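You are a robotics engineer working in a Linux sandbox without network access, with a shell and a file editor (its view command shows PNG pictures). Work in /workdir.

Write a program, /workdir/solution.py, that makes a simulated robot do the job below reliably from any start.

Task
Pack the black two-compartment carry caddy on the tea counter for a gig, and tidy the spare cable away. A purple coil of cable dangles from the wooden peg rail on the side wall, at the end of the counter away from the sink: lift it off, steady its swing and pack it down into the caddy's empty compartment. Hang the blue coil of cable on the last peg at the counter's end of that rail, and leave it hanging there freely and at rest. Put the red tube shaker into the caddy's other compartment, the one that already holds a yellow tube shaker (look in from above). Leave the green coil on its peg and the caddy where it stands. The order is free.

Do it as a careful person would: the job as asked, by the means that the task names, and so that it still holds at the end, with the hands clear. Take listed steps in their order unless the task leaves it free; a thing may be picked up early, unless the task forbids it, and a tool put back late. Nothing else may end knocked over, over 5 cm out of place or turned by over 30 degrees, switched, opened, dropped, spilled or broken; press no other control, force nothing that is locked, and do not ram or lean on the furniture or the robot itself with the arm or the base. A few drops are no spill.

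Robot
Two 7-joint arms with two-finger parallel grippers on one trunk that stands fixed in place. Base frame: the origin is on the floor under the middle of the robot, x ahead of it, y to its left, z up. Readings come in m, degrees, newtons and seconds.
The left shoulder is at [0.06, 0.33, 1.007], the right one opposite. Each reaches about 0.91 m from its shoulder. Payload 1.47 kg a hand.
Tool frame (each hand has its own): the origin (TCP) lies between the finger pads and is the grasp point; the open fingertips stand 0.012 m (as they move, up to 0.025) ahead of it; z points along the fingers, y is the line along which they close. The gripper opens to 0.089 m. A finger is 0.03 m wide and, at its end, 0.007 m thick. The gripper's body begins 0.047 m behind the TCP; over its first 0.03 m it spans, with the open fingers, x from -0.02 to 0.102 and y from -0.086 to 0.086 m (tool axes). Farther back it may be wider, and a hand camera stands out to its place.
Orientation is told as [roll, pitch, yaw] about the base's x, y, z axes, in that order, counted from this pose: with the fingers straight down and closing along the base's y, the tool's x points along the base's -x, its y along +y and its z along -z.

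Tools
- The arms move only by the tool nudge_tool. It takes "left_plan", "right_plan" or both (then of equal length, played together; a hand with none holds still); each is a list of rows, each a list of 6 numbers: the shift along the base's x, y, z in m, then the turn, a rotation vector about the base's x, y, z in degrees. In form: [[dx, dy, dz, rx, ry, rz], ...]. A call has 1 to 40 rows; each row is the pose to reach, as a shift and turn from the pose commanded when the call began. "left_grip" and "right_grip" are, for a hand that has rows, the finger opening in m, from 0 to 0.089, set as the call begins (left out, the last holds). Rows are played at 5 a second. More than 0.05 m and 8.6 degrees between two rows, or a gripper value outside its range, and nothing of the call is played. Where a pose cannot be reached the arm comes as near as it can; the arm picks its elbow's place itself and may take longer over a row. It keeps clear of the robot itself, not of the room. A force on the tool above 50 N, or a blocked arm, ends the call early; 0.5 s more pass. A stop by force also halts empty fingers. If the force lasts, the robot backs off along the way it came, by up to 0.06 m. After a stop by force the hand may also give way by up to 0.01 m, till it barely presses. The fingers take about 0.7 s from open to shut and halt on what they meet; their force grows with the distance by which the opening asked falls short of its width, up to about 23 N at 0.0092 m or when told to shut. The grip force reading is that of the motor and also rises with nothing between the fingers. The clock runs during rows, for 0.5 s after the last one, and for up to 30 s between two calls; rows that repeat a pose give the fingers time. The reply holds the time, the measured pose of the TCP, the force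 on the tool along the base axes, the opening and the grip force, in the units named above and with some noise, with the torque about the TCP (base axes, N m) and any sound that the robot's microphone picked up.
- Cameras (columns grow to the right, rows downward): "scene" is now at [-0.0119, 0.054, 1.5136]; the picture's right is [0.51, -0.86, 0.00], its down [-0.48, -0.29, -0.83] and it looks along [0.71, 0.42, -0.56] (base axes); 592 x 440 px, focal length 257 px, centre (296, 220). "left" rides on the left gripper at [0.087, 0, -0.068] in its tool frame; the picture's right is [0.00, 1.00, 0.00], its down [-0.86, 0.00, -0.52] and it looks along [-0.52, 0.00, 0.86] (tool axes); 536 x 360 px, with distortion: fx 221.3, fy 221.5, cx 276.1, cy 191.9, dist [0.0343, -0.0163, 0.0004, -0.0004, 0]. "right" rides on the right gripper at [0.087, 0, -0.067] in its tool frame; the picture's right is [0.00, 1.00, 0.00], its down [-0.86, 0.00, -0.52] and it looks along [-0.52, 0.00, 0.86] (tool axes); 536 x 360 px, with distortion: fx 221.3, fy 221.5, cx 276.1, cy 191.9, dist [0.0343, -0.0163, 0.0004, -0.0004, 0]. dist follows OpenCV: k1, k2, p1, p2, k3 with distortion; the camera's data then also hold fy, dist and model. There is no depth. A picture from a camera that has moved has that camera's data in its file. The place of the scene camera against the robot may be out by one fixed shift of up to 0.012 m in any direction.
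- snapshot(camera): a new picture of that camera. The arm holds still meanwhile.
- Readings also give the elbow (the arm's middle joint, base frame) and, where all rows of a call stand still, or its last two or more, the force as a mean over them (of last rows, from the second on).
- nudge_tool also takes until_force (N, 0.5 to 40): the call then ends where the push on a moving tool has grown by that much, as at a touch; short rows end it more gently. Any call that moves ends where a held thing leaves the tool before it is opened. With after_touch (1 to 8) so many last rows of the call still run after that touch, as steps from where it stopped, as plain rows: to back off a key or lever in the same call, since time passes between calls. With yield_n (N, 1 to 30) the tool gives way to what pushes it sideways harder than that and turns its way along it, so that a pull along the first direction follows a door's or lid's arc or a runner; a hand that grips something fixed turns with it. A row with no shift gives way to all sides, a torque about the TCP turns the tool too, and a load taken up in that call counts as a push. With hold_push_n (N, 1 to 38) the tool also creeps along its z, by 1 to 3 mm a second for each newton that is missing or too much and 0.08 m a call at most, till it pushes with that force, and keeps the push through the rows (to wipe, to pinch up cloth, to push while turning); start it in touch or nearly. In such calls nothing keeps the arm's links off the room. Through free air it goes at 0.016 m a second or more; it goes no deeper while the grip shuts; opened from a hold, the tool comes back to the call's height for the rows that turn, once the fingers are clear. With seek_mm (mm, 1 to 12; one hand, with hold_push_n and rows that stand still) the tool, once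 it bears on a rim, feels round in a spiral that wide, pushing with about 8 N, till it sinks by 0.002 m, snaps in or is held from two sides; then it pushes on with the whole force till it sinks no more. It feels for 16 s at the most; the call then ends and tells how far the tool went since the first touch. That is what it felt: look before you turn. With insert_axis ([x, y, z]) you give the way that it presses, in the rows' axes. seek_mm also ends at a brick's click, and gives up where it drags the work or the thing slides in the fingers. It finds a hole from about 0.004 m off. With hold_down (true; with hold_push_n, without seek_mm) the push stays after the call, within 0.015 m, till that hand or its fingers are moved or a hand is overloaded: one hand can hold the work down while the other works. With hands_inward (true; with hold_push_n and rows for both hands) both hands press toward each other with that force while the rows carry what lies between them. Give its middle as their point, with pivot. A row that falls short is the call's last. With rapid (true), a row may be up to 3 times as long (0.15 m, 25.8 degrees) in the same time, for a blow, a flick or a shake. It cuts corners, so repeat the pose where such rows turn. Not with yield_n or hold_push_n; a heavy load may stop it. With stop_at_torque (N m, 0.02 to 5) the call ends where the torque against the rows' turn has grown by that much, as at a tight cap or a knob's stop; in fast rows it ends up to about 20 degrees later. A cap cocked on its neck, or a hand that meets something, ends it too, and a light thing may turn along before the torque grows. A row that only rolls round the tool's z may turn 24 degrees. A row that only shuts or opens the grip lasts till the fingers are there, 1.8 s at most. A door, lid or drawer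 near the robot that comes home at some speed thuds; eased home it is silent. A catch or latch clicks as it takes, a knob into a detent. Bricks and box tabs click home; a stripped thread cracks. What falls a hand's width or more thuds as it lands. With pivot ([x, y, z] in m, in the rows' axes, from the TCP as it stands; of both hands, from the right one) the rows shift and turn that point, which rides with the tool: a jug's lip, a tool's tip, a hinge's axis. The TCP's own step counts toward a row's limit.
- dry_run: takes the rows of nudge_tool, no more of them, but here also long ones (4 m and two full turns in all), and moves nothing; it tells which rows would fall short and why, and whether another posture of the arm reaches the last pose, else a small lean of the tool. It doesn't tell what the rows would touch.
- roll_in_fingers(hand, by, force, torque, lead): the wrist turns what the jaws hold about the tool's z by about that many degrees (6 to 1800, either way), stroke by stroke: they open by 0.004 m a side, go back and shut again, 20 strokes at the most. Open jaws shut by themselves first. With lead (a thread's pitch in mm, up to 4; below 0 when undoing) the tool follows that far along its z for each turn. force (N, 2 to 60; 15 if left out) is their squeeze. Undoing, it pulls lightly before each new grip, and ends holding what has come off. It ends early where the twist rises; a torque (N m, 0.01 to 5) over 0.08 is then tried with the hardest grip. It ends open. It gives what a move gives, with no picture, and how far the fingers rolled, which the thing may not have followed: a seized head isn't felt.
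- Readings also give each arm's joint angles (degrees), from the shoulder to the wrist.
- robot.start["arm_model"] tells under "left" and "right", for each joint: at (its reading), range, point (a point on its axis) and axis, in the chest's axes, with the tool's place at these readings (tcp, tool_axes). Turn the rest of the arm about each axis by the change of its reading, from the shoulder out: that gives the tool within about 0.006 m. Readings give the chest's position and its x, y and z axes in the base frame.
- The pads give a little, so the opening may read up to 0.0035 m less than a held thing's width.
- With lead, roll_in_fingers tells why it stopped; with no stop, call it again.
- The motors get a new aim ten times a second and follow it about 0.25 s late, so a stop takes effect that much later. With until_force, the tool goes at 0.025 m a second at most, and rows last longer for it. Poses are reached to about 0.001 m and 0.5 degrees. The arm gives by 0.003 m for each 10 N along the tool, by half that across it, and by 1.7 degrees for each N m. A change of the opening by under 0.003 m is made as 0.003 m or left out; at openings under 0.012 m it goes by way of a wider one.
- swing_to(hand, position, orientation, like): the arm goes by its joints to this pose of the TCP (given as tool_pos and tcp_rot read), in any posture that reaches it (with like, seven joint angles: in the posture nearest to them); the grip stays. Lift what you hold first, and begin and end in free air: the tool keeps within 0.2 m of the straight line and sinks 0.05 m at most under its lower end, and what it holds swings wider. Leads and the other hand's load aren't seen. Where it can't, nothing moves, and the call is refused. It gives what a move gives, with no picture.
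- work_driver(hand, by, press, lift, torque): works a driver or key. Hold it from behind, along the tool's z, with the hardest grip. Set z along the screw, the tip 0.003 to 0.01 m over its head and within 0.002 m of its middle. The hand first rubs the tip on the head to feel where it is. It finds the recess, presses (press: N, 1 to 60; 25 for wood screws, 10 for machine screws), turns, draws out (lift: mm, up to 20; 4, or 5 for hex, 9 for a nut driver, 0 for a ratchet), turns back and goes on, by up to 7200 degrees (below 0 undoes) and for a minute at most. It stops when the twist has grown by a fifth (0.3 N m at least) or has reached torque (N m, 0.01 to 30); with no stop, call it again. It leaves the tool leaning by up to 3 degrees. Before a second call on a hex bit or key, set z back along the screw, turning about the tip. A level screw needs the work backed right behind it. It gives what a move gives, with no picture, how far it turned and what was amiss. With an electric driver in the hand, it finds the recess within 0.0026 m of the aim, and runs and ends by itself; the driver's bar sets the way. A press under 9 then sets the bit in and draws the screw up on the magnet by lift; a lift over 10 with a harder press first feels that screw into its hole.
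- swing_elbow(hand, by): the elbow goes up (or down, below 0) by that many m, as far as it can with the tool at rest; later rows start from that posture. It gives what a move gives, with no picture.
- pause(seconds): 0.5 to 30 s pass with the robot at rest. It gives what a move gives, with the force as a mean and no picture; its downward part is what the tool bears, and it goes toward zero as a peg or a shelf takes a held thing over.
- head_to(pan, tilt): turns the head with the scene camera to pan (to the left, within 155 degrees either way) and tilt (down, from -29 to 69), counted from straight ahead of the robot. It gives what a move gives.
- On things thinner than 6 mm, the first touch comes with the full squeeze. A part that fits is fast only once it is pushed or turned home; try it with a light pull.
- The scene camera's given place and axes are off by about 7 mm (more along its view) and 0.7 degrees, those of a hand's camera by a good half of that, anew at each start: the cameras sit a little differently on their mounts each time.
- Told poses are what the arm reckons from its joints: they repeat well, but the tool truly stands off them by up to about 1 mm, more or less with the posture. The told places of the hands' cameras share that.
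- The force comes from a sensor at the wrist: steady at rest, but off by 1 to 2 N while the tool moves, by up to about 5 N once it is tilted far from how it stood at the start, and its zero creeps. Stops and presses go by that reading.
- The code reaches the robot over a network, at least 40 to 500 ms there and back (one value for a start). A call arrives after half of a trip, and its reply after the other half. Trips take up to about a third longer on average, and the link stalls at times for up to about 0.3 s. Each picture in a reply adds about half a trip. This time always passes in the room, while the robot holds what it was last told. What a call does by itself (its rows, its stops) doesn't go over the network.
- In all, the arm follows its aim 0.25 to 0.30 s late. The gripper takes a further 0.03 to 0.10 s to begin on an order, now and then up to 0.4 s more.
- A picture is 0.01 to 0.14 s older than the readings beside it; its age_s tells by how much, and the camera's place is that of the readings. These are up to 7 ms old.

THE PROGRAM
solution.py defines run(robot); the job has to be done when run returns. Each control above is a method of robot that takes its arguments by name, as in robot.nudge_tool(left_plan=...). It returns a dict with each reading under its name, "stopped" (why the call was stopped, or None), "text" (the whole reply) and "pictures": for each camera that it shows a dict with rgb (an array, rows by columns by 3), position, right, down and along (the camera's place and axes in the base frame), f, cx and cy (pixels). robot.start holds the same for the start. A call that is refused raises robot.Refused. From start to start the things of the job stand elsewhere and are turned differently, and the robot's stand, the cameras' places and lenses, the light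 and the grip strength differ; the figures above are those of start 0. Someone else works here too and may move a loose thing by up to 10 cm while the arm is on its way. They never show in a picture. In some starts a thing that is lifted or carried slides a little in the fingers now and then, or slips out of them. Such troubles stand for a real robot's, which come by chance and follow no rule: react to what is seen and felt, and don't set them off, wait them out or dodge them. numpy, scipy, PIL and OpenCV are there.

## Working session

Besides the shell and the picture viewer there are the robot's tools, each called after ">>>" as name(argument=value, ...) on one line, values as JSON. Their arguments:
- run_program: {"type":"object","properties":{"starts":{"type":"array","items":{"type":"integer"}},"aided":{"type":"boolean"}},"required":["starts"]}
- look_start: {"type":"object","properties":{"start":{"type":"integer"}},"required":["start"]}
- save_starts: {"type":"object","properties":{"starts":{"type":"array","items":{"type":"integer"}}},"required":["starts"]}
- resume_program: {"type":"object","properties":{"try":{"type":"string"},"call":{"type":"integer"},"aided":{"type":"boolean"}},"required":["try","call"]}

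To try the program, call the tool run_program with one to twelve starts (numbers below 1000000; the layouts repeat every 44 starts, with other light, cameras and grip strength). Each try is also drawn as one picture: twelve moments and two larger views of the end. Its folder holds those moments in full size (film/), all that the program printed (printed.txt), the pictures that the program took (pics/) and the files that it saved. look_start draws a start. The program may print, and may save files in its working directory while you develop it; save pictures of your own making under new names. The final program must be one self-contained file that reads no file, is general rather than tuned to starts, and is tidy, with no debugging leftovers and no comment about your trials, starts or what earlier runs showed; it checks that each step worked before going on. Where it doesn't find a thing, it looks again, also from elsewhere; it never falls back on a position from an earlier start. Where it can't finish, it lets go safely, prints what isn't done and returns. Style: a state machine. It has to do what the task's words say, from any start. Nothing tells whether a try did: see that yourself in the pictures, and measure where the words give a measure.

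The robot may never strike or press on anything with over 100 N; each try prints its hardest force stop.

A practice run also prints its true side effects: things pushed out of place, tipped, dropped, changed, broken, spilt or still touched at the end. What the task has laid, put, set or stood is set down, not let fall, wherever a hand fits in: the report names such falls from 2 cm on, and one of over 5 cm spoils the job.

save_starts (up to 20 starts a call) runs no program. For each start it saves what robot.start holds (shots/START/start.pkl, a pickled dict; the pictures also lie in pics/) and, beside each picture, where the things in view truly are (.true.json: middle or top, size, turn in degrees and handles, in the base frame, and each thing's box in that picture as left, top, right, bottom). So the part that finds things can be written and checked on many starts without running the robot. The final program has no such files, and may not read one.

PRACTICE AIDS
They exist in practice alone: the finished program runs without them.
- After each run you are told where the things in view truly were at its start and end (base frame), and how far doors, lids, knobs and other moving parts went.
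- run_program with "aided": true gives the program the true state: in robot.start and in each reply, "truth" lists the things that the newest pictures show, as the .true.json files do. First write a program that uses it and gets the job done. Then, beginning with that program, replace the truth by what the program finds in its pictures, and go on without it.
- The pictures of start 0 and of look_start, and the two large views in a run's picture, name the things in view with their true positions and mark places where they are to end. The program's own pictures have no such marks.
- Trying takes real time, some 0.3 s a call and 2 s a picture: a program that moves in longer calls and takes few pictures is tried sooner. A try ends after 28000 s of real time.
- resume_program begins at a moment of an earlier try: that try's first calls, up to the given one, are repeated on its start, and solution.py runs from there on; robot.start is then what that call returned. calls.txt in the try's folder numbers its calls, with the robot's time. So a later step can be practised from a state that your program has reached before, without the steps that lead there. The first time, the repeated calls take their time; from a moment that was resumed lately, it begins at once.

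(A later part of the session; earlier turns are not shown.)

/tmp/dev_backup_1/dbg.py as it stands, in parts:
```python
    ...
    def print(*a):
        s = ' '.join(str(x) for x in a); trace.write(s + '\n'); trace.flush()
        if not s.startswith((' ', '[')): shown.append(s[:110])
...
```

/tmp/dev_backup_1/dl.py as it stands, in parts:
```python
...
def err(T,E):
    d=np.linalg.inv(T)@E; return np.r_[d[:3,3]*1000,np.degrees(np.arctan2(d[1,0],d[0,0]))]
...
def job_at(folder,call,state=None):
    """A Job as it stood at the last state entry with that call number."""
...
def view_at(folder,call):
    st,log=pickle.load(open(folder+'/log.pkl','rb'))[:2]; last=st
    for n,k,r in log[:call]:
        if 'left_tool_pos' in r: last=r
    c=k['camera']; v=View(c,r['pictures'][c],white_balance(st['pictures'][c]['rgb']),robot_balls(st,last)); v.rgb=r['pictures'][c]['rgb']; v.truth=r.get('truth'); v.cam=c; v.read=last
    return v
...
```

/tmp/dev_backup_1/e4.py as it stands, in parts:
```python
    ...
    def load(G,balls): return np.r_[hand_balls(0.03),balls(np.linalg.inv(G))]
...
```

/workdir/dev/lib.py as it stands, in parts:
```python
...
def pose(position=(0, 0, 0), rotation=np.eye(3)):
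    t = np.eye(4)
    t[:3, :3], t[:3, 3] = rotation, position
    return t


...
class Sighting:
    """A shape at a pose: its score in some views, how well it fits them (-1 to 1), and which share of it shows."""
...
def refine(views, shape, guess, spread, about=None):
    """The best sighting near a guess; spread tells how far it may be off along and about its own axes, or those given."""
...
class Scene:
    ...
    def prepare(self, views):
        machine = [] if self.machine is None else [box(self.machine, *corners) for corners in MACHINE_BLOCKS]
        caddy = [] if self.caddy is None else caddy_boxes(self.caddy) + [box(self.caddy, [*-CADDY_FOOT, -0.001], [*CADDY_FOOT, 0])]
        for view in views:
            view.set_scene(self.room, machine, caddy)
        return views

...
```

```bash
cd /workdir/dev; cat p4_see.py | sed -n 1,400p
```

```text
# ------------------------------------------------------------------ seeing

GRAZING = 0.2               # a surface seen at a smaller cosine mirrors its surroundings


def within(value, limits):
    return (value > limits[0]) & (value < limits[1])


def ramp(value, none, full):
    return np.clip((value - none) / (full - none), 0, 1)


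def smoothed(rgb):
    return cv2.GaussianBlur(np.asarray(rgb, np.float32), (0, 0), 0.6) + 3


def white_balance(rgb):
    """The gains for red, green and blue that make the greyish parts of a picture grey."""
    sample = smoothed(rgb)[::3, ::3].reshape(-1, 3)
    sample = np.log(sample[(sample.min(axis=1) > 25) & (sample.max(axis=1) < 245)])
    tints, cast = sample - sample.mean(axis=1, keepdims=True), np.zeros(3, np.float32)
    for radius in (0.28, 0.18, 0.12):
        grey = tints[np.linalg.norm(tints - cast, axis=1) < radius]
        if len(grey) > 300:
            cast = np.median(grey, axis=0)
    return np.exp(-cast)


def evidence(rgb, gains):
    """For each surface, how much each pixel speaks for it (up to 1) or against it (down to -1)."""
    hue, saturation, value = cv2.split(cv2.cvtColor(smoothed(rgb) * gains, cv2.COLOR_RGB2HSV))

    def tint(middle, width, least):
        return (ramp(np.abs(wrap(hue - middle)), width + 4, width - 2) * ramp(saturation, least - 0.05, least + 0.05)
                * ramp(saturation * value, 3, 8))

    def strands(mask):
        return cv2.morphologyEx(mask, cv2.MORPH_CLOSE, cv2.getStructuringElement(cv2.MORPH_ELLIPSE, (5, 5)))

    yellow = tint(47, 7, 0.55)
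    wood, teal, red = tint(31, 12, 0.21) * (1 - yellow), tint(187, 15, 0.17), tint(2, 11, 0.48)
    purple, blue = strands(tint(272, 20, 0.22)), strands(tint(223, 17, 0.22))
    plain = np.clip(1 - wood - teal - red - yellow - purple - blue, 0, 1)
    light = value / np.clip(np.percentile(value, 90), 110, 190)
    bright, behind = plain * ramp(light, 0.45, 0.65), wood + teal + red
    maps = {"wood": wood - 0.35 * bright - teal, "teal": teal - 0.35 * bright - wood, "plain": plain - behind,
            "bright": bright - behind, "dark": plain * (2 * ramp(light, 0.42, 0.26) - 1)}
    for name, mask in (("machine", red), ("purple", purple), ("blue", blue)):
        maps[name] = 2 * mask - 1 + 0.75 * (plain - bright)
    maps["yellow"] = 1.25 * tint(46, 11, 0.42) - 0.25 - 0.75 * bright
    return maps


class View:
    """One picture: where it was taken from, and what its pixels show where the robot doesn't hide them."""

    def __init__(self, camera, picture, gains, robot_balls):
        self.trust = 0.3 if camera == "scene" else 1.0
        self.position = np.array(picture["position"], float)
        self.axes = np.array([picture["right"], picture["down"], picture["along"]], float)
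        self.lens = np.array([[picture["f"], 0, picture["cx"]], [0, picture.get("fy", picture["f"]), picture["cy"]], [0, 0, 1]])
        rgb = np.asarray(picture["rgb"], np.uint8)
        self.size = rgb.shape[1::-1]
        source = cv2.initUndistortRectifyMap(self.lens, np.array(picture.get("dist", [0.0] * 5), float), None,
                                             self.lens, self.size, cv2.CV_32FC1)
        inside = cv2.remap(np.ones(rgb.shape[:2], np.float32), *source, cv2.INTER_LINEAR)
        if camera != "scene":
            inside[-len(inside) // 14:] = 0         # the gripper's own body
        self.free = inside * (1 - self.covered(robot_balls))
        self.maps = evidence(cv2.remap(rgb, *source, cv2.INTER_LINEAR, borderMode=cv2.BORDER_REPLICATE), gains)
        self.sight, self.cache = None, {}

    def rays(self, u, v):
        return unit(np.stack([u, v, np.ones_like(u)], axis=-1) @ np.linalg.inv(self.lens).T @ self.axes)

    def coarse_rays(self, every):
        return self.rays(*np.meshgrid(*[(np.arange(n // every) + 0.5) * n / (n // every) - 0.5 for n in self.size]))

    def distances(self, rays, boxes):
        """How far each ray goes before it meets one of the boxes."""
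        nearest = np.full(rays.shape[:2], 9, np.float32)
        for place, half, _ in boxes:
            eye, enter, leave = apply(np.linalg.inv(place), self.position), 0, 9
            for k in range(3):
                along = np.float32(rays @ place[:3, k]) + np.float32(1e-7)
                a, b = np.float32(-half[k] - eye[k]) / along, np.float32(half[k] - eye[k]) / along
                enter, leave = np.maximum(enter, np.minimum(a, b)), np.minimum(leave, np.maximum(a, b))
            nearest = np.where(enter < leave, np.minimum(nearest, enter), nearest)
        return cv2.resize(nearest, self.size, interpolation=cv2.INTER_NEAREST)

    def set_scene(self, room, machine, caddy):
        """Works out what the room, the coffee machine and the caddy (boxes) put behind things and in front of them.

        The caddy, the kettle and a shaker's cap show by what they hide; red before the coffee machine tells nothing.
        """
        rays, maps = self.coarse_rays(2), self.maps
        on_wood, on_tiles = room_surfaces(self.position, rays.reshape(-1, 3).T, stand_in(room)[None])
        known = cv2.resize(cv2.erode(np.float32(on_wood | on_tiles).reshape(rays.shape[:2]), np.ones((3, 3))), self.size)
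        maps["caddy"] = known * maps["plain"] + (1 - known) * np.minimum(maps["plain"], 0.4 * maps["dark"])
        maps["kettle"] = known * maps["bright"]
        to_caddy, to_machine = self.distances(rays, caddy), self.distances(rays, machine)
        maps["cap"] = np.minimum(np.minimum(maps["plain"], maps["dark"] + 0.5), 0.5 * known * cv2.erode(np.float32(to_caddy > 5), np.ones((9, 9))))
        swollen = [(place, half + 0.012, rounding) for place, half, rounding in machine]
        maps["red"] = np.minimum(maps["machine"], np.float32(self.distances(rays, swollen) >= to_caddy))
        self.sight, self.cache = np.minimum(to_caddy, to_machine), {}

    def covered(self, balls):
        """The pixels that lie on some of the balls."""
        rays = self.coarse_rays(4)
        towards = balls[:, :3] - self.position
        distance = np.linalg.norm(towards, axis=1)
        apart = distance > balls[:, 3] + 0.015
        cosines = np.sqrt(1 - (balls[apart, 3] / distance[apart]) ** 2)
        hit = (rays.astype(np.float32) @ unit(towards[apart]).T.astype(np.float32) > cosines).any(axis=2)
        return cv2.resize(hit.astype(np.float32), self.size)

    def blurred(self, surface, pixels):
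        """The evidence for a surface (None: whether anything can be seen), blurred by about so many pixels."""
        level = int(np.clip(np.round(2 * np.log2(max(pixels, 0.5))), -1, 9))
        if (surface, level) not in self.cache:
            image = self.free * (1 if surface is None else self.maps[surface])
            self.cache[surface, level] = cv2.GaussianBlur(image.astype(np.float32), (0, 0), 2 ** (level / 2),
                                                          borderType=cv2.BORDER_CONSTANT)
        return self.cache[surface, level]

    def weigh(self, shape, poses, blur=0.0, seen=False):
        """For each pose, the evidence summed over the solid angle of the shape; or the solid angle that is in sight."""
        relative = poses[:, :3, 3] - self.position
        matrix = (self.axes @ poses[:, :3, :3]).astype(np.float32)
        offset = (relative @ self.axes.T).astype(np.float32)[:, :, None]
        eye = -np.einsum("ni,nij->nj", relative, poses[:, :3, :3]).astype(np.float32)
        distance = max(np.median(np.linalg.norm(relative, axis=1)), 0.1)
        pixels = self.lens[0, 0] * max(blur, 0.45 * shape.spacing) / distance
        total = np.zeros(len(poses))
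        for surface, points, areas in shape.parts:
            u, v, far = self.project(matrix @ points + offset)
            facing = (eye @ areas - np.sum(points * areas, axis=0)) / far
            counts = facing > GRAZING * np.linalg.norm(areas, axis=0)
            if shape.loose:
                counts &= far < cv2.remap(self.sight, u, v, cv2.INTER_NEAREST) + 0.015
            image = self.blurred(None if seen else surface, pixels)
            total += np.sum(counts * facing / (far * far) * cv2.remap(image, u, v, cv2.INTER_LINEAR), axis=1)
        return total

    def project(self, points):
        """Columns, rows and distances of sets of points in the camera's axes; what is behind it falls outside."""
        (fx, _, cx), (_, fy, cy), _ = self.lens.astype(np.float32)
        x, y, z = points.transpose(1, 0, 2)
        depth = np.maximum(z, 0.02)
        return np.where(z > 0.02, fx * x / depth + cx, np.float32(-9)), fy * y / depth + cy, np.sqrt(x * x + y * y + depth * depth)

    def whole(self, shape, place):
        """What weigh would give for the shape's solid angle if nothing of it were hidden."""
        eye, angle = apply(np.linalg.inv(place), self.position)[:, None], 1e-9
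        for _, points, areas in shape.parts:
            angle += np.sum(np.maximum(np.sum((eye - points) * areas, axis=0), 0) / np.linalg.norm(eye - points, axis=0) ** 3)
        return angle


def climb(score, start, spread, rounds=14, width=48):
    """The parameters near start that score best, by an evolution strategy; and their score."""
    random = np.random.default_rng(1)
    mean, scatter = np.array(start, float), np.diag(np.square(spread))
    weights = np.log(width / 4 + 0.5) - np.log(np.arange(1, width // 4 + 1))
    weights /= weights.sum()
    for _ in range(rounds):
        steps = random.multivariate_normal(np.zeros(len(mean)), scatter, width, method="eigh") * (np.array(spread) > 0)
        best = steps[np.argsort(-score(mean + steps))[:len(weights)]]
        mean, scatter = mean + weights @ best, 0.35 * scatter + 0.65 * best.T @ (weights[:, None] * best)
    return mean, score(mean[None])[0]


def peaks(trials, values, count, apart):
    """Which are the best trials that differ from each other by more than apart in some parameter."""
    chosen = []
    for i in np.argsort(-values)[:400]:
        if len(chosen) < count and all((np.abs(trials[i] - trials[k]) > apart).any() for k in chosen):
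            chosen.append(i)
    return chosen


def grid(*ranges):
    return np.stack(np.meshgrid(*[np.arange(*r) for r in ranges], indexing="ij"), axis=-1).reshape(-1, len(ranges))


def room_surfaces(origin, rays, stands):
    """Which rays end on wood and which on tiles if the robot stands in the room at x, y, turned by some degrees."""
    (px, py, oz), (rx, ry, dz), stands = (np.asarray(a, np.float32) for a in (origin, rays, stands))
    c, s = np.cos(np.radians(stands[:, 2:])), np.sin(np.radians(stands[:, 2:]))
    ox, oy = stands[:, :1] + c * px - s * py, stands[:, 1:2] + s * px + c * py
    dx, dy = c * rx - s * ry, s * rx + c * ry
    t = (RAIL_FACE - oy) / np.maximum(dy, 1e-4)
    rail = within(ox + t * dx, RAIL_X) & within(oz + t * dz, RAIL_Z)
    top, under = ((level - oz) / np.minimum(dz, -1e-4) for level in (COUNTER_TOP, COUNTER_TOP - COUNTER_THICK))
    t = np.maximum(top, (COUNTER_FRONT - ox) / np.maximum(dx, 1e-4) * (ox + top * dx < COUNTER_FRONT))
    x, y = ox + t * dx, oy + t * dy
    counter = (t < under) & within(x, (COUNTER_FRONT - 0.001, BACK_WALL)) & within(y, COUNTER_Y)
    sink = within(x, SINK_X) & within(y, SINK_Y)
    t = (BACK_WALL - ox) / np.maximum(dx, 1e-4)
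    return rail | (counter & ~sink), within(oy + t * dy, COUNTER_Y) & within(oz + t * dz, (COUNTER_TOP, TILES_TOP))


def room_agreement(samples, stands):
    total = 0
    for origin, rays, wood, teal in samples:
        on_wood, on_tiles = room_surfaces(origin, rays, stands)
        total = total + on_wood @ wood + on_tiles @ teal
    return total


def stand_in(room):
    inverse = np.linalg.inv(room)
    return np.array([inverse[0, 3], inverse[1, 3], np.degrees(np.arctan2(inverse[1, 0], inverse[0, 0]))])


def room_samples(views, count, borders):
    """Rays of pixels with their evidence for wood and tiles: from all over the pictures, or from near colour borders."""
    random, samples = np.random.default_rng(2), []
    for view in views:
        wood, teal = view.blurred("wood", 0.7), view.blurred("teal", 0.7)
        chance = view.free.astype(float) + 1e-9
        if borders:
            edges = np.abs(wood - view.blurred("wood", 8)) + np.abs(teal - view.blurred("teal", 8))
            chance *= 0.03 + (cv2.GaussianBlur(edges, (0, 0), 3) > 0.15)
        v, u = np.unravel_index(random.choice(chance.size, count, p=chance.ravel() / chance.sum()), chance.shape)
        weight = (view.trust if borders else 1) * chance.mean() / np.maximum(chance[v, u], 0.03) / count
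        samples.append((view.position, view.rays(u, v).T, np.float32(weight * wood[v, u]), np.float32(weight * teal[v, u])))
    return samples


def find_room(views, near=None):
    """The room's pose, and which share of the wood and tiles in the pictures it accounts for."""
    samples = room_samples(views, 900, False)
    if near is None:
        stands = grid((-1.0, 0.01, 0.125), (-1.45, -0.19, 0.125), (-180, 180, 15))
        values = np.concatenate([room_agreement(samples, part) for part in np.array_split(stands, 8)])
        stand = max((climb(lambda p: room_agreement(samples, p), start, [0.06, 0.06, 6], 10)
                     for start in stands[peaks(stands, values, 5, [0.2, 0.2, 20])]), key=lambda found: found[1])[0]
    else:
        stand = stand_in(near)
    fine = room_samples(views, 5000, True)
    stand = climb(lambda p: room_agreement(fine, p), stand, [0.015, 0.015, 1.2])[0]
    coloured = sum(np.maximum(wood, 0).sum() + np.maximum(teal, 0).sum() for _, _, wood, teal in samples)
    share = room_agreement(samples, stand[None])[0] / max(coloured, 0.05)
    return np.linalg.inv(pose([stand[0], stand[1], 0], turn(Z, stand[2]))), share


def outline(half_x, half_y, corner, height, count, shift=0.0):
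    """Evenly spaced points round a level rectangle with rounded corners, the first one repeated at the end."""
    angles = np.radians(np.concatenate([np.linspace(k, k + 90, 9) for k in (0, 90, 180, 270)] + [[360]]))
    signs = np.repeat([[1, 1], [-1, 1], [-1, -1], [1, -1], [1, 1]], [9, 9, 9, 9, 1], axis=0)
    dense = signs * [half_x - corner, half_y - corner] + corner * np.column_stack([np.cos(angles), np.sin(angles)])
    run = np.concatenate([[0], np.cumsum(np.linalg.norm(np.diff(dense, axis=0), axis=1) + 1e-9)])
    x, y = (np.interp(np.linspace(0, run[-1], count + 1), run, dense[:, k]) for k in (0, 1))
    return np.column_stack([x + shift, y, np.full(count + 1, height)])


class Shape:
    """The surface of a thing as small patches. Each part is a surface's name and its outlines from the bottom up."""

    def __init__(self, spacing, *parts, loose=False):
        self.spacing, self.loose, self.parts = spacing, loose, []
        for surface, levels in parts:
            count = max(12, int(max(4 * (level[0] + level[1]) - 1.7 * level[2] for level in levels) / spacing))
            lines = [outline(*level[:4], count, *level[4:]) for level in levels]
            mesh = np.concatenate([np.linspace(a, b, int(np.ceil(np.linalg.norm(b - a, axis=1).mean() / spacing)), False)
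                                   for a, b in zip(lines, lines[1:])] + [lines[-1][None]])
            points = (mesh[1:, 1:] + mesh[1:, :-1] + mesh[:-1, 1:] + mesh[:-1, :-1]) / 4
            areas = np.cross(mesh[1:, 1:] - mesh[:-1, :-1], mesh[1:, :-1] - mesh[:-1, 1:]) / 2
            self.parts.append((surface, np.float32(points.reshape(-1, 3).T), np.float32(areas.reshape(-1, 3).T)))


def round_levels(*profile):
    return [(radius, radius, radius, height) for radius, height in profile]


def coil_shape(colour):
    angles = np.radians(np.arange(0, 361, 45))
    profile = zip(COIL_RADIUS + COIL_HALF_WIDTH * np.cos(angles), COIL_HALF_THICK * np.sin(angles))
    return Shape(0.012, (colour, round_levels(*profile)), loose=True)


def shaker_shape(colour, caps):
    r, neck = SHAKER_RADIUS, SHAKER_HALF - SHAKER_CAP
    ends = [("cap", round_levels((0, -SHAKER_HALF), (r, -SHAKER_HALF), (r, -neck))),
            ("cap", round_levels((r, neck), (r, SHAKER_HALF), (0, SHAKER_HALF)))]
    return Shape(0.008, (colour, round_levels((r, -neck), (r, neck))), *ends * caps, loose=True)


def caddy_shape(spacing):
    tub = [(*CADDY_FOOT, 0.02, 0), (*CADDY_RIM, CADDY_CORNER, CADDY_HEIGHT), (0, CADDY_RIM[1] - CADDY_RIM[0], 0, CADDY_HEIGHT)]
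    return Shape(spacing, ("caddy", tub))


def machine_shape():
    body, head = MACHINE_BLOCKS
    return Shape(0.02, ("machine", [(*(high - low)[:2] / 2, 0.015, height, (low + high)[0] / 2)
                                    for low, high in (body, head) for height in (low[2], high[2])]
                        + [(0.1, 0, 0, head[1][2])]))


def kettle_shape():
    return Shape(0.015, ("kettle", round_levels(*KETTLE_PROFILE)))


def varied(base, changes):
    """Poses that are shifted and turned (degrees) from a base pose, in its own axes."""
    out = np.tile(np.eye(4), (len(changes), 1, 1))
    out[:, :3, 3], out[:, :3, :3] = changes[:, :3], Rotation.from_rotvec(changes[:, 3:], degrees=True).as_matrix()
    return base @ out


def support(views, shape, poses, blur=0.0):
    return sum(view.trust * view.weigh(shape, poses, blur) for view in views)


class Sighting:
    """A shape at a pose: its score in some views, how well it fits them (-1 to 1), and which share of it shows."""

    def __init__(self, views, shape, place):
        self.pose, self.score = place, support(views, shape, place[None])[0]
        seen = [view.weigh(shape, place[None], seen=True)[0] for view in views]
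        self.fit = self.score / max(sum(view.trust * part for view, part in zip(views, seen)), 1e-6)
        self.shown = max(part / view.whole(shape, place) for part, view in zip(seen, views))


def refine(views, shape, guess, spread, about=None):
    """The best sighting near a guess; spread tells how far it may be off along and about its own axes, or those given."""
    spread, about = np.array(spread, float), guess if about is None else about
    rest = np.linalg.inv(about) @ guess
    reach = spread[:3].max()
    tether = 0.002 * max(view.trust * view.weigh(shape, guess[None], seen=True)[0] for view in views) + 1e-6
    change = np.zeros(6)
    for blur, scale in ((0.6 * reach, 1), (0, 0.3)) if reach > 0.008 else ((0, 1),):
        change = climb(lambda p: support(views, shape, varied(about, p) @ rest, blur) - tether * np.sum((p / (spread + 1e-6)) ** 4, axis=1),
                       change, scale * spread, 4 + 2 * np.count_nonzero(spread))[0]
    return Sighting(views, shape, varied(about, change[None])[0] @ rest)


def search(views, shape, guesses, spread, count=2):
    """The best sighting of a shape near any of many guesses."""
    reach = max(spread[:3])
    values = np.concatenate([support(views, shape, part, 0.6 * reach) for part in np.array_split(guesses, len(guesses) // 400 + 1)])
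    marks = np.column_stack([guesses[:, :3, 3], 0.1 * np.abs(guesses[:, :3, 0]), 0.1 * np.abs(guesses[:, :3, 2])])
    return max((refine(views, shape, guesses[i], spread) for i in peaks(marks, values, count, 3 * reach)),
               key=lambda sighting: sighting.score)


def trace_coil(view, colour, guess):
    """The pose of a held coil whose middle line runs best along its strands; None if it doesn't run along them."""
    strands = cv2.morphologyEx(np.uint8(view.maps[colour] > 0.2), cv2.MORPH_CLOSE, np.ones((7, 7))) | (view.free < 0.5)
    inside = np.minimum(cv2.distanceTransform(strands, cv2.DIST_L2, 5), 400)
    outside = np.minimum(cv2.distanceTransform(1 - strands, cv2.DIST_L2, 5), 400)
    depth = np.float32(inside - outside) / view.lens[0, 0]
    ring = (turn(Z, np.arange(0, 360, 4)) @ (COIL_MIDDLE * X) - COIL_MIDDLE * X).T
    pinch, spread = guess @ pose(COIL_MIDDLE * X), np.array([0.002, 0.002, 0.006, 8, 6, 0])

    def score(changes):
        poses = varied(pinch, changes)
        u, v, far = view.project(np.float32(view.axes @ (poses[:, :3, :3] @ ring + poses[:, :3, 3:] - view.position[:, None])))
        seen = cv2.remap(view.free, u, v, cv2.INTER_LINEAR)
        deep = np.clip(far * cv2.remap(np.float32(depth), u, v, cv2.INTER_LINEAR), -0.03, 0.006)
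        return np.sum(deep * seen, axis=1) / (seen.sum(axis=1) + 3) - 5e-5 * np.sum((changes / (spread + 1e-9)) ** 2, axis=1)

    change, value = climb(score, np.zeros(6), spread, 20)
    return varied(pinch, change[None])[0] @ pose(-COIL_MIDDLE * X) if value > 0.001 else None
```

```bash
cd /workdir/dev; cat logw.py dbg.py; cat r8.py; sed -n 1,60p p1_kin.py
```

```text
class Logger:
    def __init__(s, robot):
        s.r = robot; s.start = robot.start; s.Refused = robot.Refused; s.log = []
    def __getattr__(s, n):
        def f(**k):
            r = getattr(s.r, n)(**k); s.log.append((n, k, r)); return r
        return f
    def save(s):
        import pickle; pickle.dump((s.start, s.log), open('log.pkl', 'wb'))


_run = run
def run(robot):
    import time, traceback, builtins, copy, pickle
    global print
    trace = open('trace.txt', 'w')
    def print(*a):
        s = ' '.join(str(x) for x in a); trace.write(s + '\n'); trace.flush()
        if not s.startswith((' ', '[')): shown.append(s[:110])
    shown = []
    robot = Logger(robot); job = Job(robot); states = []
    def wrap_state(n):
        f = getattr(job, n)
        def g():
            states.append((n, len(robot.log), job.name, job.hand, job.grasp, job.scene and {k: copy.copy(getattr(job.scene, k)) for k in ('room','caddy','machine','kettle','yellow','things')}, (job.way_in, job.way_out), job.aside))
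            print('[%s t=%.0f call %d]' % (n, job.body.readings['t'], len(robot.log))); return f()
        g.__name__ = n; setattr(job, n, g)
    for n in STATES: wrap_state(n)
    try: job.run()
    except Exception: print('  ' + traceback.format_exc()); print('CRASH')
    builtins.print(' | '.join(shown[:3] + ['..%d..' % len(shown)] * (len(shown) > 4) + shown[3:][-1:]))
    pickle.dump((robot.start, robot.log, states), open('log.pkl', 'wb'))
STATES = [n for n in ('orient','survey','search','choose','plan','approach','take','steady','carry','lower','release','recover','inspect','give_up','finish','drag') if hasattr(Job, n)]
from dl import *
import glob
rows=[]
for f in sorted(sum([glob.glob('../runs/'+a+'*') for a in sys.argv[1:]],[])):
    try: st,log,states=pickle.load(open(f+'/log.pkl','rb'))
    except: continue
    for j,s in enumerate(states):
        if s[0]=='take' and s[2]=='blue':
            h=s[3]; end=next((x[1] for x in states[j:] if x[0] in('release','choose','finish')),len(log)); last=None; out=[]; ang=None; w=[]
            for i in range(s[1],end):
                n,k,r=log[i]
                if h+'_opening' in r:
                    last=r
                    if k.get(h+'_grip')==0: z1=r[h+'_tool_pos'][2]; fz=r[h+'_ft_force'][2]
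                    if r[h+'_opening']<0.04: w.append(r[h+'_opening'])
                elif 'truth' in r and k['camera']==h:
                    T=pose(last[h+'_tool_pos'],Rotation.from_euler('xyz',last[h+'_tcp_rot'],degrees=True).as_matrix()@TOOL_DOWN)
                    c=[t for t in r['truth'] if t['name']=='coiled cable' and np.linalg.norm(t['centre']-T[:3,3])<0.13]
                    if c:
                        c=c[0]
                        if ang is None:
                            d=T[:3,3]-c['centre']; ang=wrap(np.degrees(np.arctan2(d[1],d[0]))-c['yaw']); z0=T[2,3]; rad=np.hypot(*d[:2])
                        else: out.append('%s g%s'%(np.round(1000*apply(np.linalg.inv(T),c['centre'])).astype(int).tolist(),np.round(-T[2,:3],1).tolist()))
            if ang is not None and w: rows.append((ang,'%-12s ang %4.0f r %.3f tilt %2.0f z %.4f %.4f f %.1f w %.1f..%.1f %s'%(f[8:],ang,rad,np.degrees(np.arccos(abs(s[4][2,2]))),z0,z1,fz,1000*w[0],1000*w[-1],' '.join(out[:1]+out[1:][-1:]))))
for a,r in sorted(rows): print(r)
from functools import partial

import cv2
import numpy as np
from scipy import ndimage, optimize
from scipy.spatial.transform import Rotation

X, Y, Z = np.eye(3)
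TOOL_DOWN = np.diag([-1.0, 1.0, -1.0])


# ---------------------------------------------------------------- geometry

def unit(v):
    v = np.asarray(v, float)
    return v / np.maximum(np.linalg.norm(v, axis=-1, keepdims=True), 1e-12)


def turn(axis, degrees):
    """Rotation matrix (or a stack of them) about one axis."""
    x, y, z = unit(axis)
    k = np.array([[0, -z, y], [z, 0, -x], [-y, x, 0]])
    a = np.radians(np.asarray(degrees, float))[..., None, None]
    return np.eye(3) + np.sin(a) * k + (1 - np.cos(a)) * (k @ k)


def pose(position=(0, 0, 0), rotation=np.eye(3)):
    t = np.eye(4)
    t[:3, :3], t[:3, 3] = rotation, position
    return t


def frame(z, x):
    """Axes with the given z, and with x as near to the given one as can be."""
    z = unit(z)
    x = unit(np.asarray(x, float) - z * np.dot(x, z))
    return np.column_stack([x, np.cross(z, x), z])


def shifted(t, by):
    return pose(t[:3, 3] + by, t[:3, :3])


def apply(t, points):
    return np.asarray(points, float) @ t[:3, :3].T + t[:3, 3]


def difference(a, b):
    """Shift and rotation vector (degrees) that lead from pose a to pose b."""
    return b[:3, 3] - a[:3, 3], Rotation.from_matrix(b[:3, :3] @ a[:3, :3].T).as_rotvec(degrees=True)


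def between(a, b, step, angle):
    """Poses on the straight way from a (left out) to b."""
    shift, spin = difference(a, b)
    n = int(max(1, np.ceil(np.linalg.norm(shift) / step), np.ceil(np.linalg.norm(spin) / angle)))
    return [pose(a[:3, 3] + shift * s, Rotation.from_rotvec(spin * s, degrees=True).as_matrix() @ a[:3, :3])
            for s in np.arange(1, n + 1) / n]
```

```bash
cd /workdir/dev; cat > r11.py <<'EOF'
from dl import *
import glob
# caddy fit in the views taken above the caddy while carrying; and with the caddy displaced
for f in sorted(glob.glob('../runs/014*')):
    st,log,states=pickle.load(open(f+'/log.pkl','rb')); out=[]
    for s in states:
        if s[0]=='lower' and s[2]!='blue' and not s[7]:
            J,_=job_at(f,s[1],'lower'); c=max(i for i in range(s[1]) if log[i][0]=='snapshot')+1
            v=J.scene.prepare([view_at(f,c)]); sh=J.scene.shapes['caddy']
            a=Sighting(v,sh,J.scene.caddy)
            b=[Sighting(v,sh,J.scene.caddy@pose(d)).fit for d in (0.04*X,-0.04*X,0.04*Y,-0.04*Y)]
            r=refine(v,sh,J.scene.caddy,(0.02,0.02,0,0,0,3))
            out.append('%s %.2f/%.2f %s best %.2f %s'%(s[2][0],a.fit,a.shown,np.round(b,2),r.fit,np.round(err(J.scene.caddy,r.pose))[[0,1,3]]))
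    print(f[8:],' | '.join(out))
EOF
python r11.py
```

```text
014_start48 p 0.67/0.37 [0.56 0.65 0.59 0.68] best 0.69 [ 13. -15.   0.]
014_start49 
014_start50 p 0.76/0.52 [0.73 0.77 0.64 0.76] best 0.77 [ 22. -10.  -3.] | r 0.43/0.57 [0.29 0.54 0.3  0.4 ] best 0.47 [ 1. -7.  2.]
014_start51 p 0.77/0.47 [0.67 0.77 0.79 0.71] best 0.78 [13. 16.  1.] | r -0.12/0.28 [-0.09 -0.13 -0.13 -0.16] best -0.09 [23. -3. -2.]
014_start52 p 0.77/0.55 [0.76 0.77 0.74 0.71] best 0.77 [26. -1.  0.] | r 0.24/0.72 [0.05 0.13 0.2  0.14] best 0.25 [ 5. -1.  1.]
014_start55 p 0.75/0.39 [0.67 0.74 0.75 0.69] best 0.74 [20. 10.  1.] | r 0.41/0.42 [0.21 0.64 0.21 0.46] best 0.68 [-26. -12.   3.]
014_start56 p 0.79/0.60 [0.75 0.78 0.72 0.74] best 0.79 [22.  5.  2.]
014_start57 p 0.74/0.44 [0.7  0.74 0.77 0.67] best 0.75 [29. 15.  0.] | r 0.32/0.40 [0.38 0.27 0.29 0.31] best 0.36 [21. -6. -1.]
014_start61 p 0.66/0.61 [0.55 0.68 0.53 0.68] best 0.72 [-9. -9. -2.] | r 0.41/0.73 [0.44 0.34 0.36 0.4 ] best 0.41 [-5. -2. -2.]
014_start72 p 0.68/0.51 [0.59 0.67 0.59 0.66] best 0.68 [12. -8.  2.]
014_start75 p 0.77/0.70 [0.75 0.77 0.77 0.61] best 0.77 [12.  2.  2.] | r 0.34/0.82 [0.23 0.17 0.29 0.31] best 0.34 [ 1.  4. -1.]
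014_start79 p 0.73/0.48 [0.65 0.74 0.76 0.62] best 0.75 [ 9. 13. -3.] | r 0.26/0.78 [0.13 0.12 0.24 0.26] best 0.27 [ 2. -4. -3.]
```

```bash
cd /workdir/dev; cat > r12.py <<'EOF'
from dl import *
import glob
# head-only check of the caddy; and with the believed caddy displaced
for f in sorted(glob.glob('../runs/014*')):
    st,log,states=pickle.load(open(f+'/log.pkl','rb')); out=[]
    s=[s for s in states if s[0]=='choose'][0]; J,_=job_at(f,s[1],'choose')
    for c in [i+1 for i in range(len(log)) if log[i][0]=='snapshot' and log[i][1]['camera']=='scene'][:4]:
            v=J.scene.prepare([view_at(f,c)]); sh=J.scene.shapes['rough_caddy']
            a=Sighting(v,sh,J.scene.caddy)
            b=[Sighting(v,sh,J.scene.caddy@pose(d)).score/a.score for d in (0.04*X,-0.04*X,0.04*Y,-0.04*Y)]
            r=refine(v,sh,J.scene.caddy,(0.04,0.04,0,0,0,5))
            out.append('%.2f/%.2f %s best %.2f %s'%(a.fit,a.shown,np.round(b,2),r.score/a.score,np.round(err(J.scene.caddy,r.pose))[[0,1,3]]))
    print(f[8:],' | '.join(out))
EOF
python r12.py
```

```text
014_start48 0.59/0.17 [0.8  0.19 0.59 0.69] best 1.09 [15. 10.  0.] | 0.75/0.99 [1.01 0.75 0.91 0.78] best 1.06 [16. 12.  0.] | 0.67/0.59 [0.98 0.65 0.85 0.76] best 1.06 [15. 10.  1.] | 0.62/1.00 [1.01 0.71 0.9  0.72] best 1.07 [17. 12.  1.]
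014_start49 0.78/1.00 [0.75 1.   0.89 0.8 ] best 1.06 [-19.   6.   2.] | 0.79/0.92 [0.75 1.   0.93 0.85] best 1.06 [-20.   7.   1.] | 0.54/0.32 [0.54 1.02 0.68 0.09] best 1.16 [-20.   8.   2.] | 0.78/1.00 [0.75 1.   0.89 0.79] best 1.06 [-19.   6.   2.]
014_start50 0.79/1.00 [1.09 0.83 0.8  0.86] best 1.11 [32. -9.  0.] | 0.79/1.00 [1.09 0.83 0.8  0.86] best 1.11 [32. -9.  0.] | 0.67/0.28 [1.03 0.8  0.63 0.7 ] best 1.15 [ 27. -12.   3.]
014_start51 0.93/0.60 [0.8  0.91 0.92 0.82] best 1.03 [-7. 10.  2.] | 0.93/0.94 [0.82 0.92 0.9  0.89] best 1.02 [-7. 10.  1.] | 0.71/0.00 [ 0.02 -2.55  0.62  0.67] best 1.18 [-5. -8.  2.] | 0.91/0.08 [ 0.56  1.04  0.58 -0.42] best 1.32 [-20.  10.   2.]
014_start52 0.87/1.00 [0.91 0.84 0.81 0.91] best 1.03 [  7. -12.   1.] | 0.88/1.00 [0.91 0.84 0.81 0.9 ] best 1.03 [  6. -11.   1.] | 0.76/1.00 [0.92 0.81 0.74 0.91] best 1.05 [  8. -13.   2.]
014_start55 0.91/1.00 [0.86 0.85 0.81 0.87] best 1.01 [-0. -6.  1.] | 0.91/1.00 [0.86 0.85 0.81 0.87] best 1.01 [-1. -6.  1.] | 0.79/1.00 [0.86 0.82 0.75 0.86] best 1.01 [ 2. -7.  1.] | 0.80/1.00 [0.86 0.82 0.75 0.86] best 1.01 [ 1. -7.  1.]
014_start56 0.84/1.00 [0.99 0.81 0.89 0.76] best 1.07 [16. 10.  1.] | 0.84/1.00 [0.99 0.81 0.89 0.76] best 1.07 [16. 10.  1.] | 0.76/1.00 [0.97 0.8  0.87 0.73] best 1.07 [15. 10.  1.] | 0.75/1.00 [0.97 0.8  0.88 0.73] best 1.07 [15. 10.  1.]
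014_start57 -1.00/0.00 [ 0.   41.63 12.73  0.07] best 0.00 [ 20. -17.  -1.] | 0.80/0.98 [1.02 0.73 0.81 0.84] best 1.05 [22. -1.  2.] | 0.74/1.00 [0.98 0.73 0.79 0.78] best 1.04 [17.  0.  1.]
014_start61 0.76/1.00 [0.82 0.66 0.94 0.87] best 1.06 [10. 10.  1.] | 0.76/1.00 [0.82 0.66 0.94 0.88] best 1.06 [10. 10.  1.] | 0.51/1.00 [0.75 0.55 0.92 0.83] best 1.08 [10. 10.  1.]
014_start72 -0.45/0.01 [-0.02  5.23  5.22  0.1 ] best -0.06 [22. -8. -1.] | 0.85/0.98 [0.93 0.83 0.83 0.87] best 1.03 [13. -4.  0.] | 0.76/0.82 [0.93 0.85 0.81 0.78] best 1.02 [11. -1.  2.] | 0.62/0.15 [ 0.91  0.68 -0.1   0.44] best 1.07 [ 4. -7. -1.]
014_start75 -0.60/0.00 [12.01  0.    1.    0.86] best 0.01 [-31. -13.   2.] | 0.79/0.24 [0.92 0.74 0.67 0.71] best 1.02 [ 8. -2. -1.] | 0.77/0.90 [0.89 0.86 0.83 0.9 ] best 1.01 [ 8. -3.  1.]
014_start79 0.87/1.00 [0.8  0.9  0.88 0.77] best 1.04 [-9.  8. -2.] | 0.87/1.00 [0.8  0.9  0.88 0.77] best 1.04 [-10.   8.  -2.] | 0.76/0.32 [0.74 0.84 0.62 0.58] best 1.08 [-13.   9.  -0.] | 0.77/1.00 [0.77 0.88 0.86 0.74] best 1.05 [-9.  7. -3.]
```

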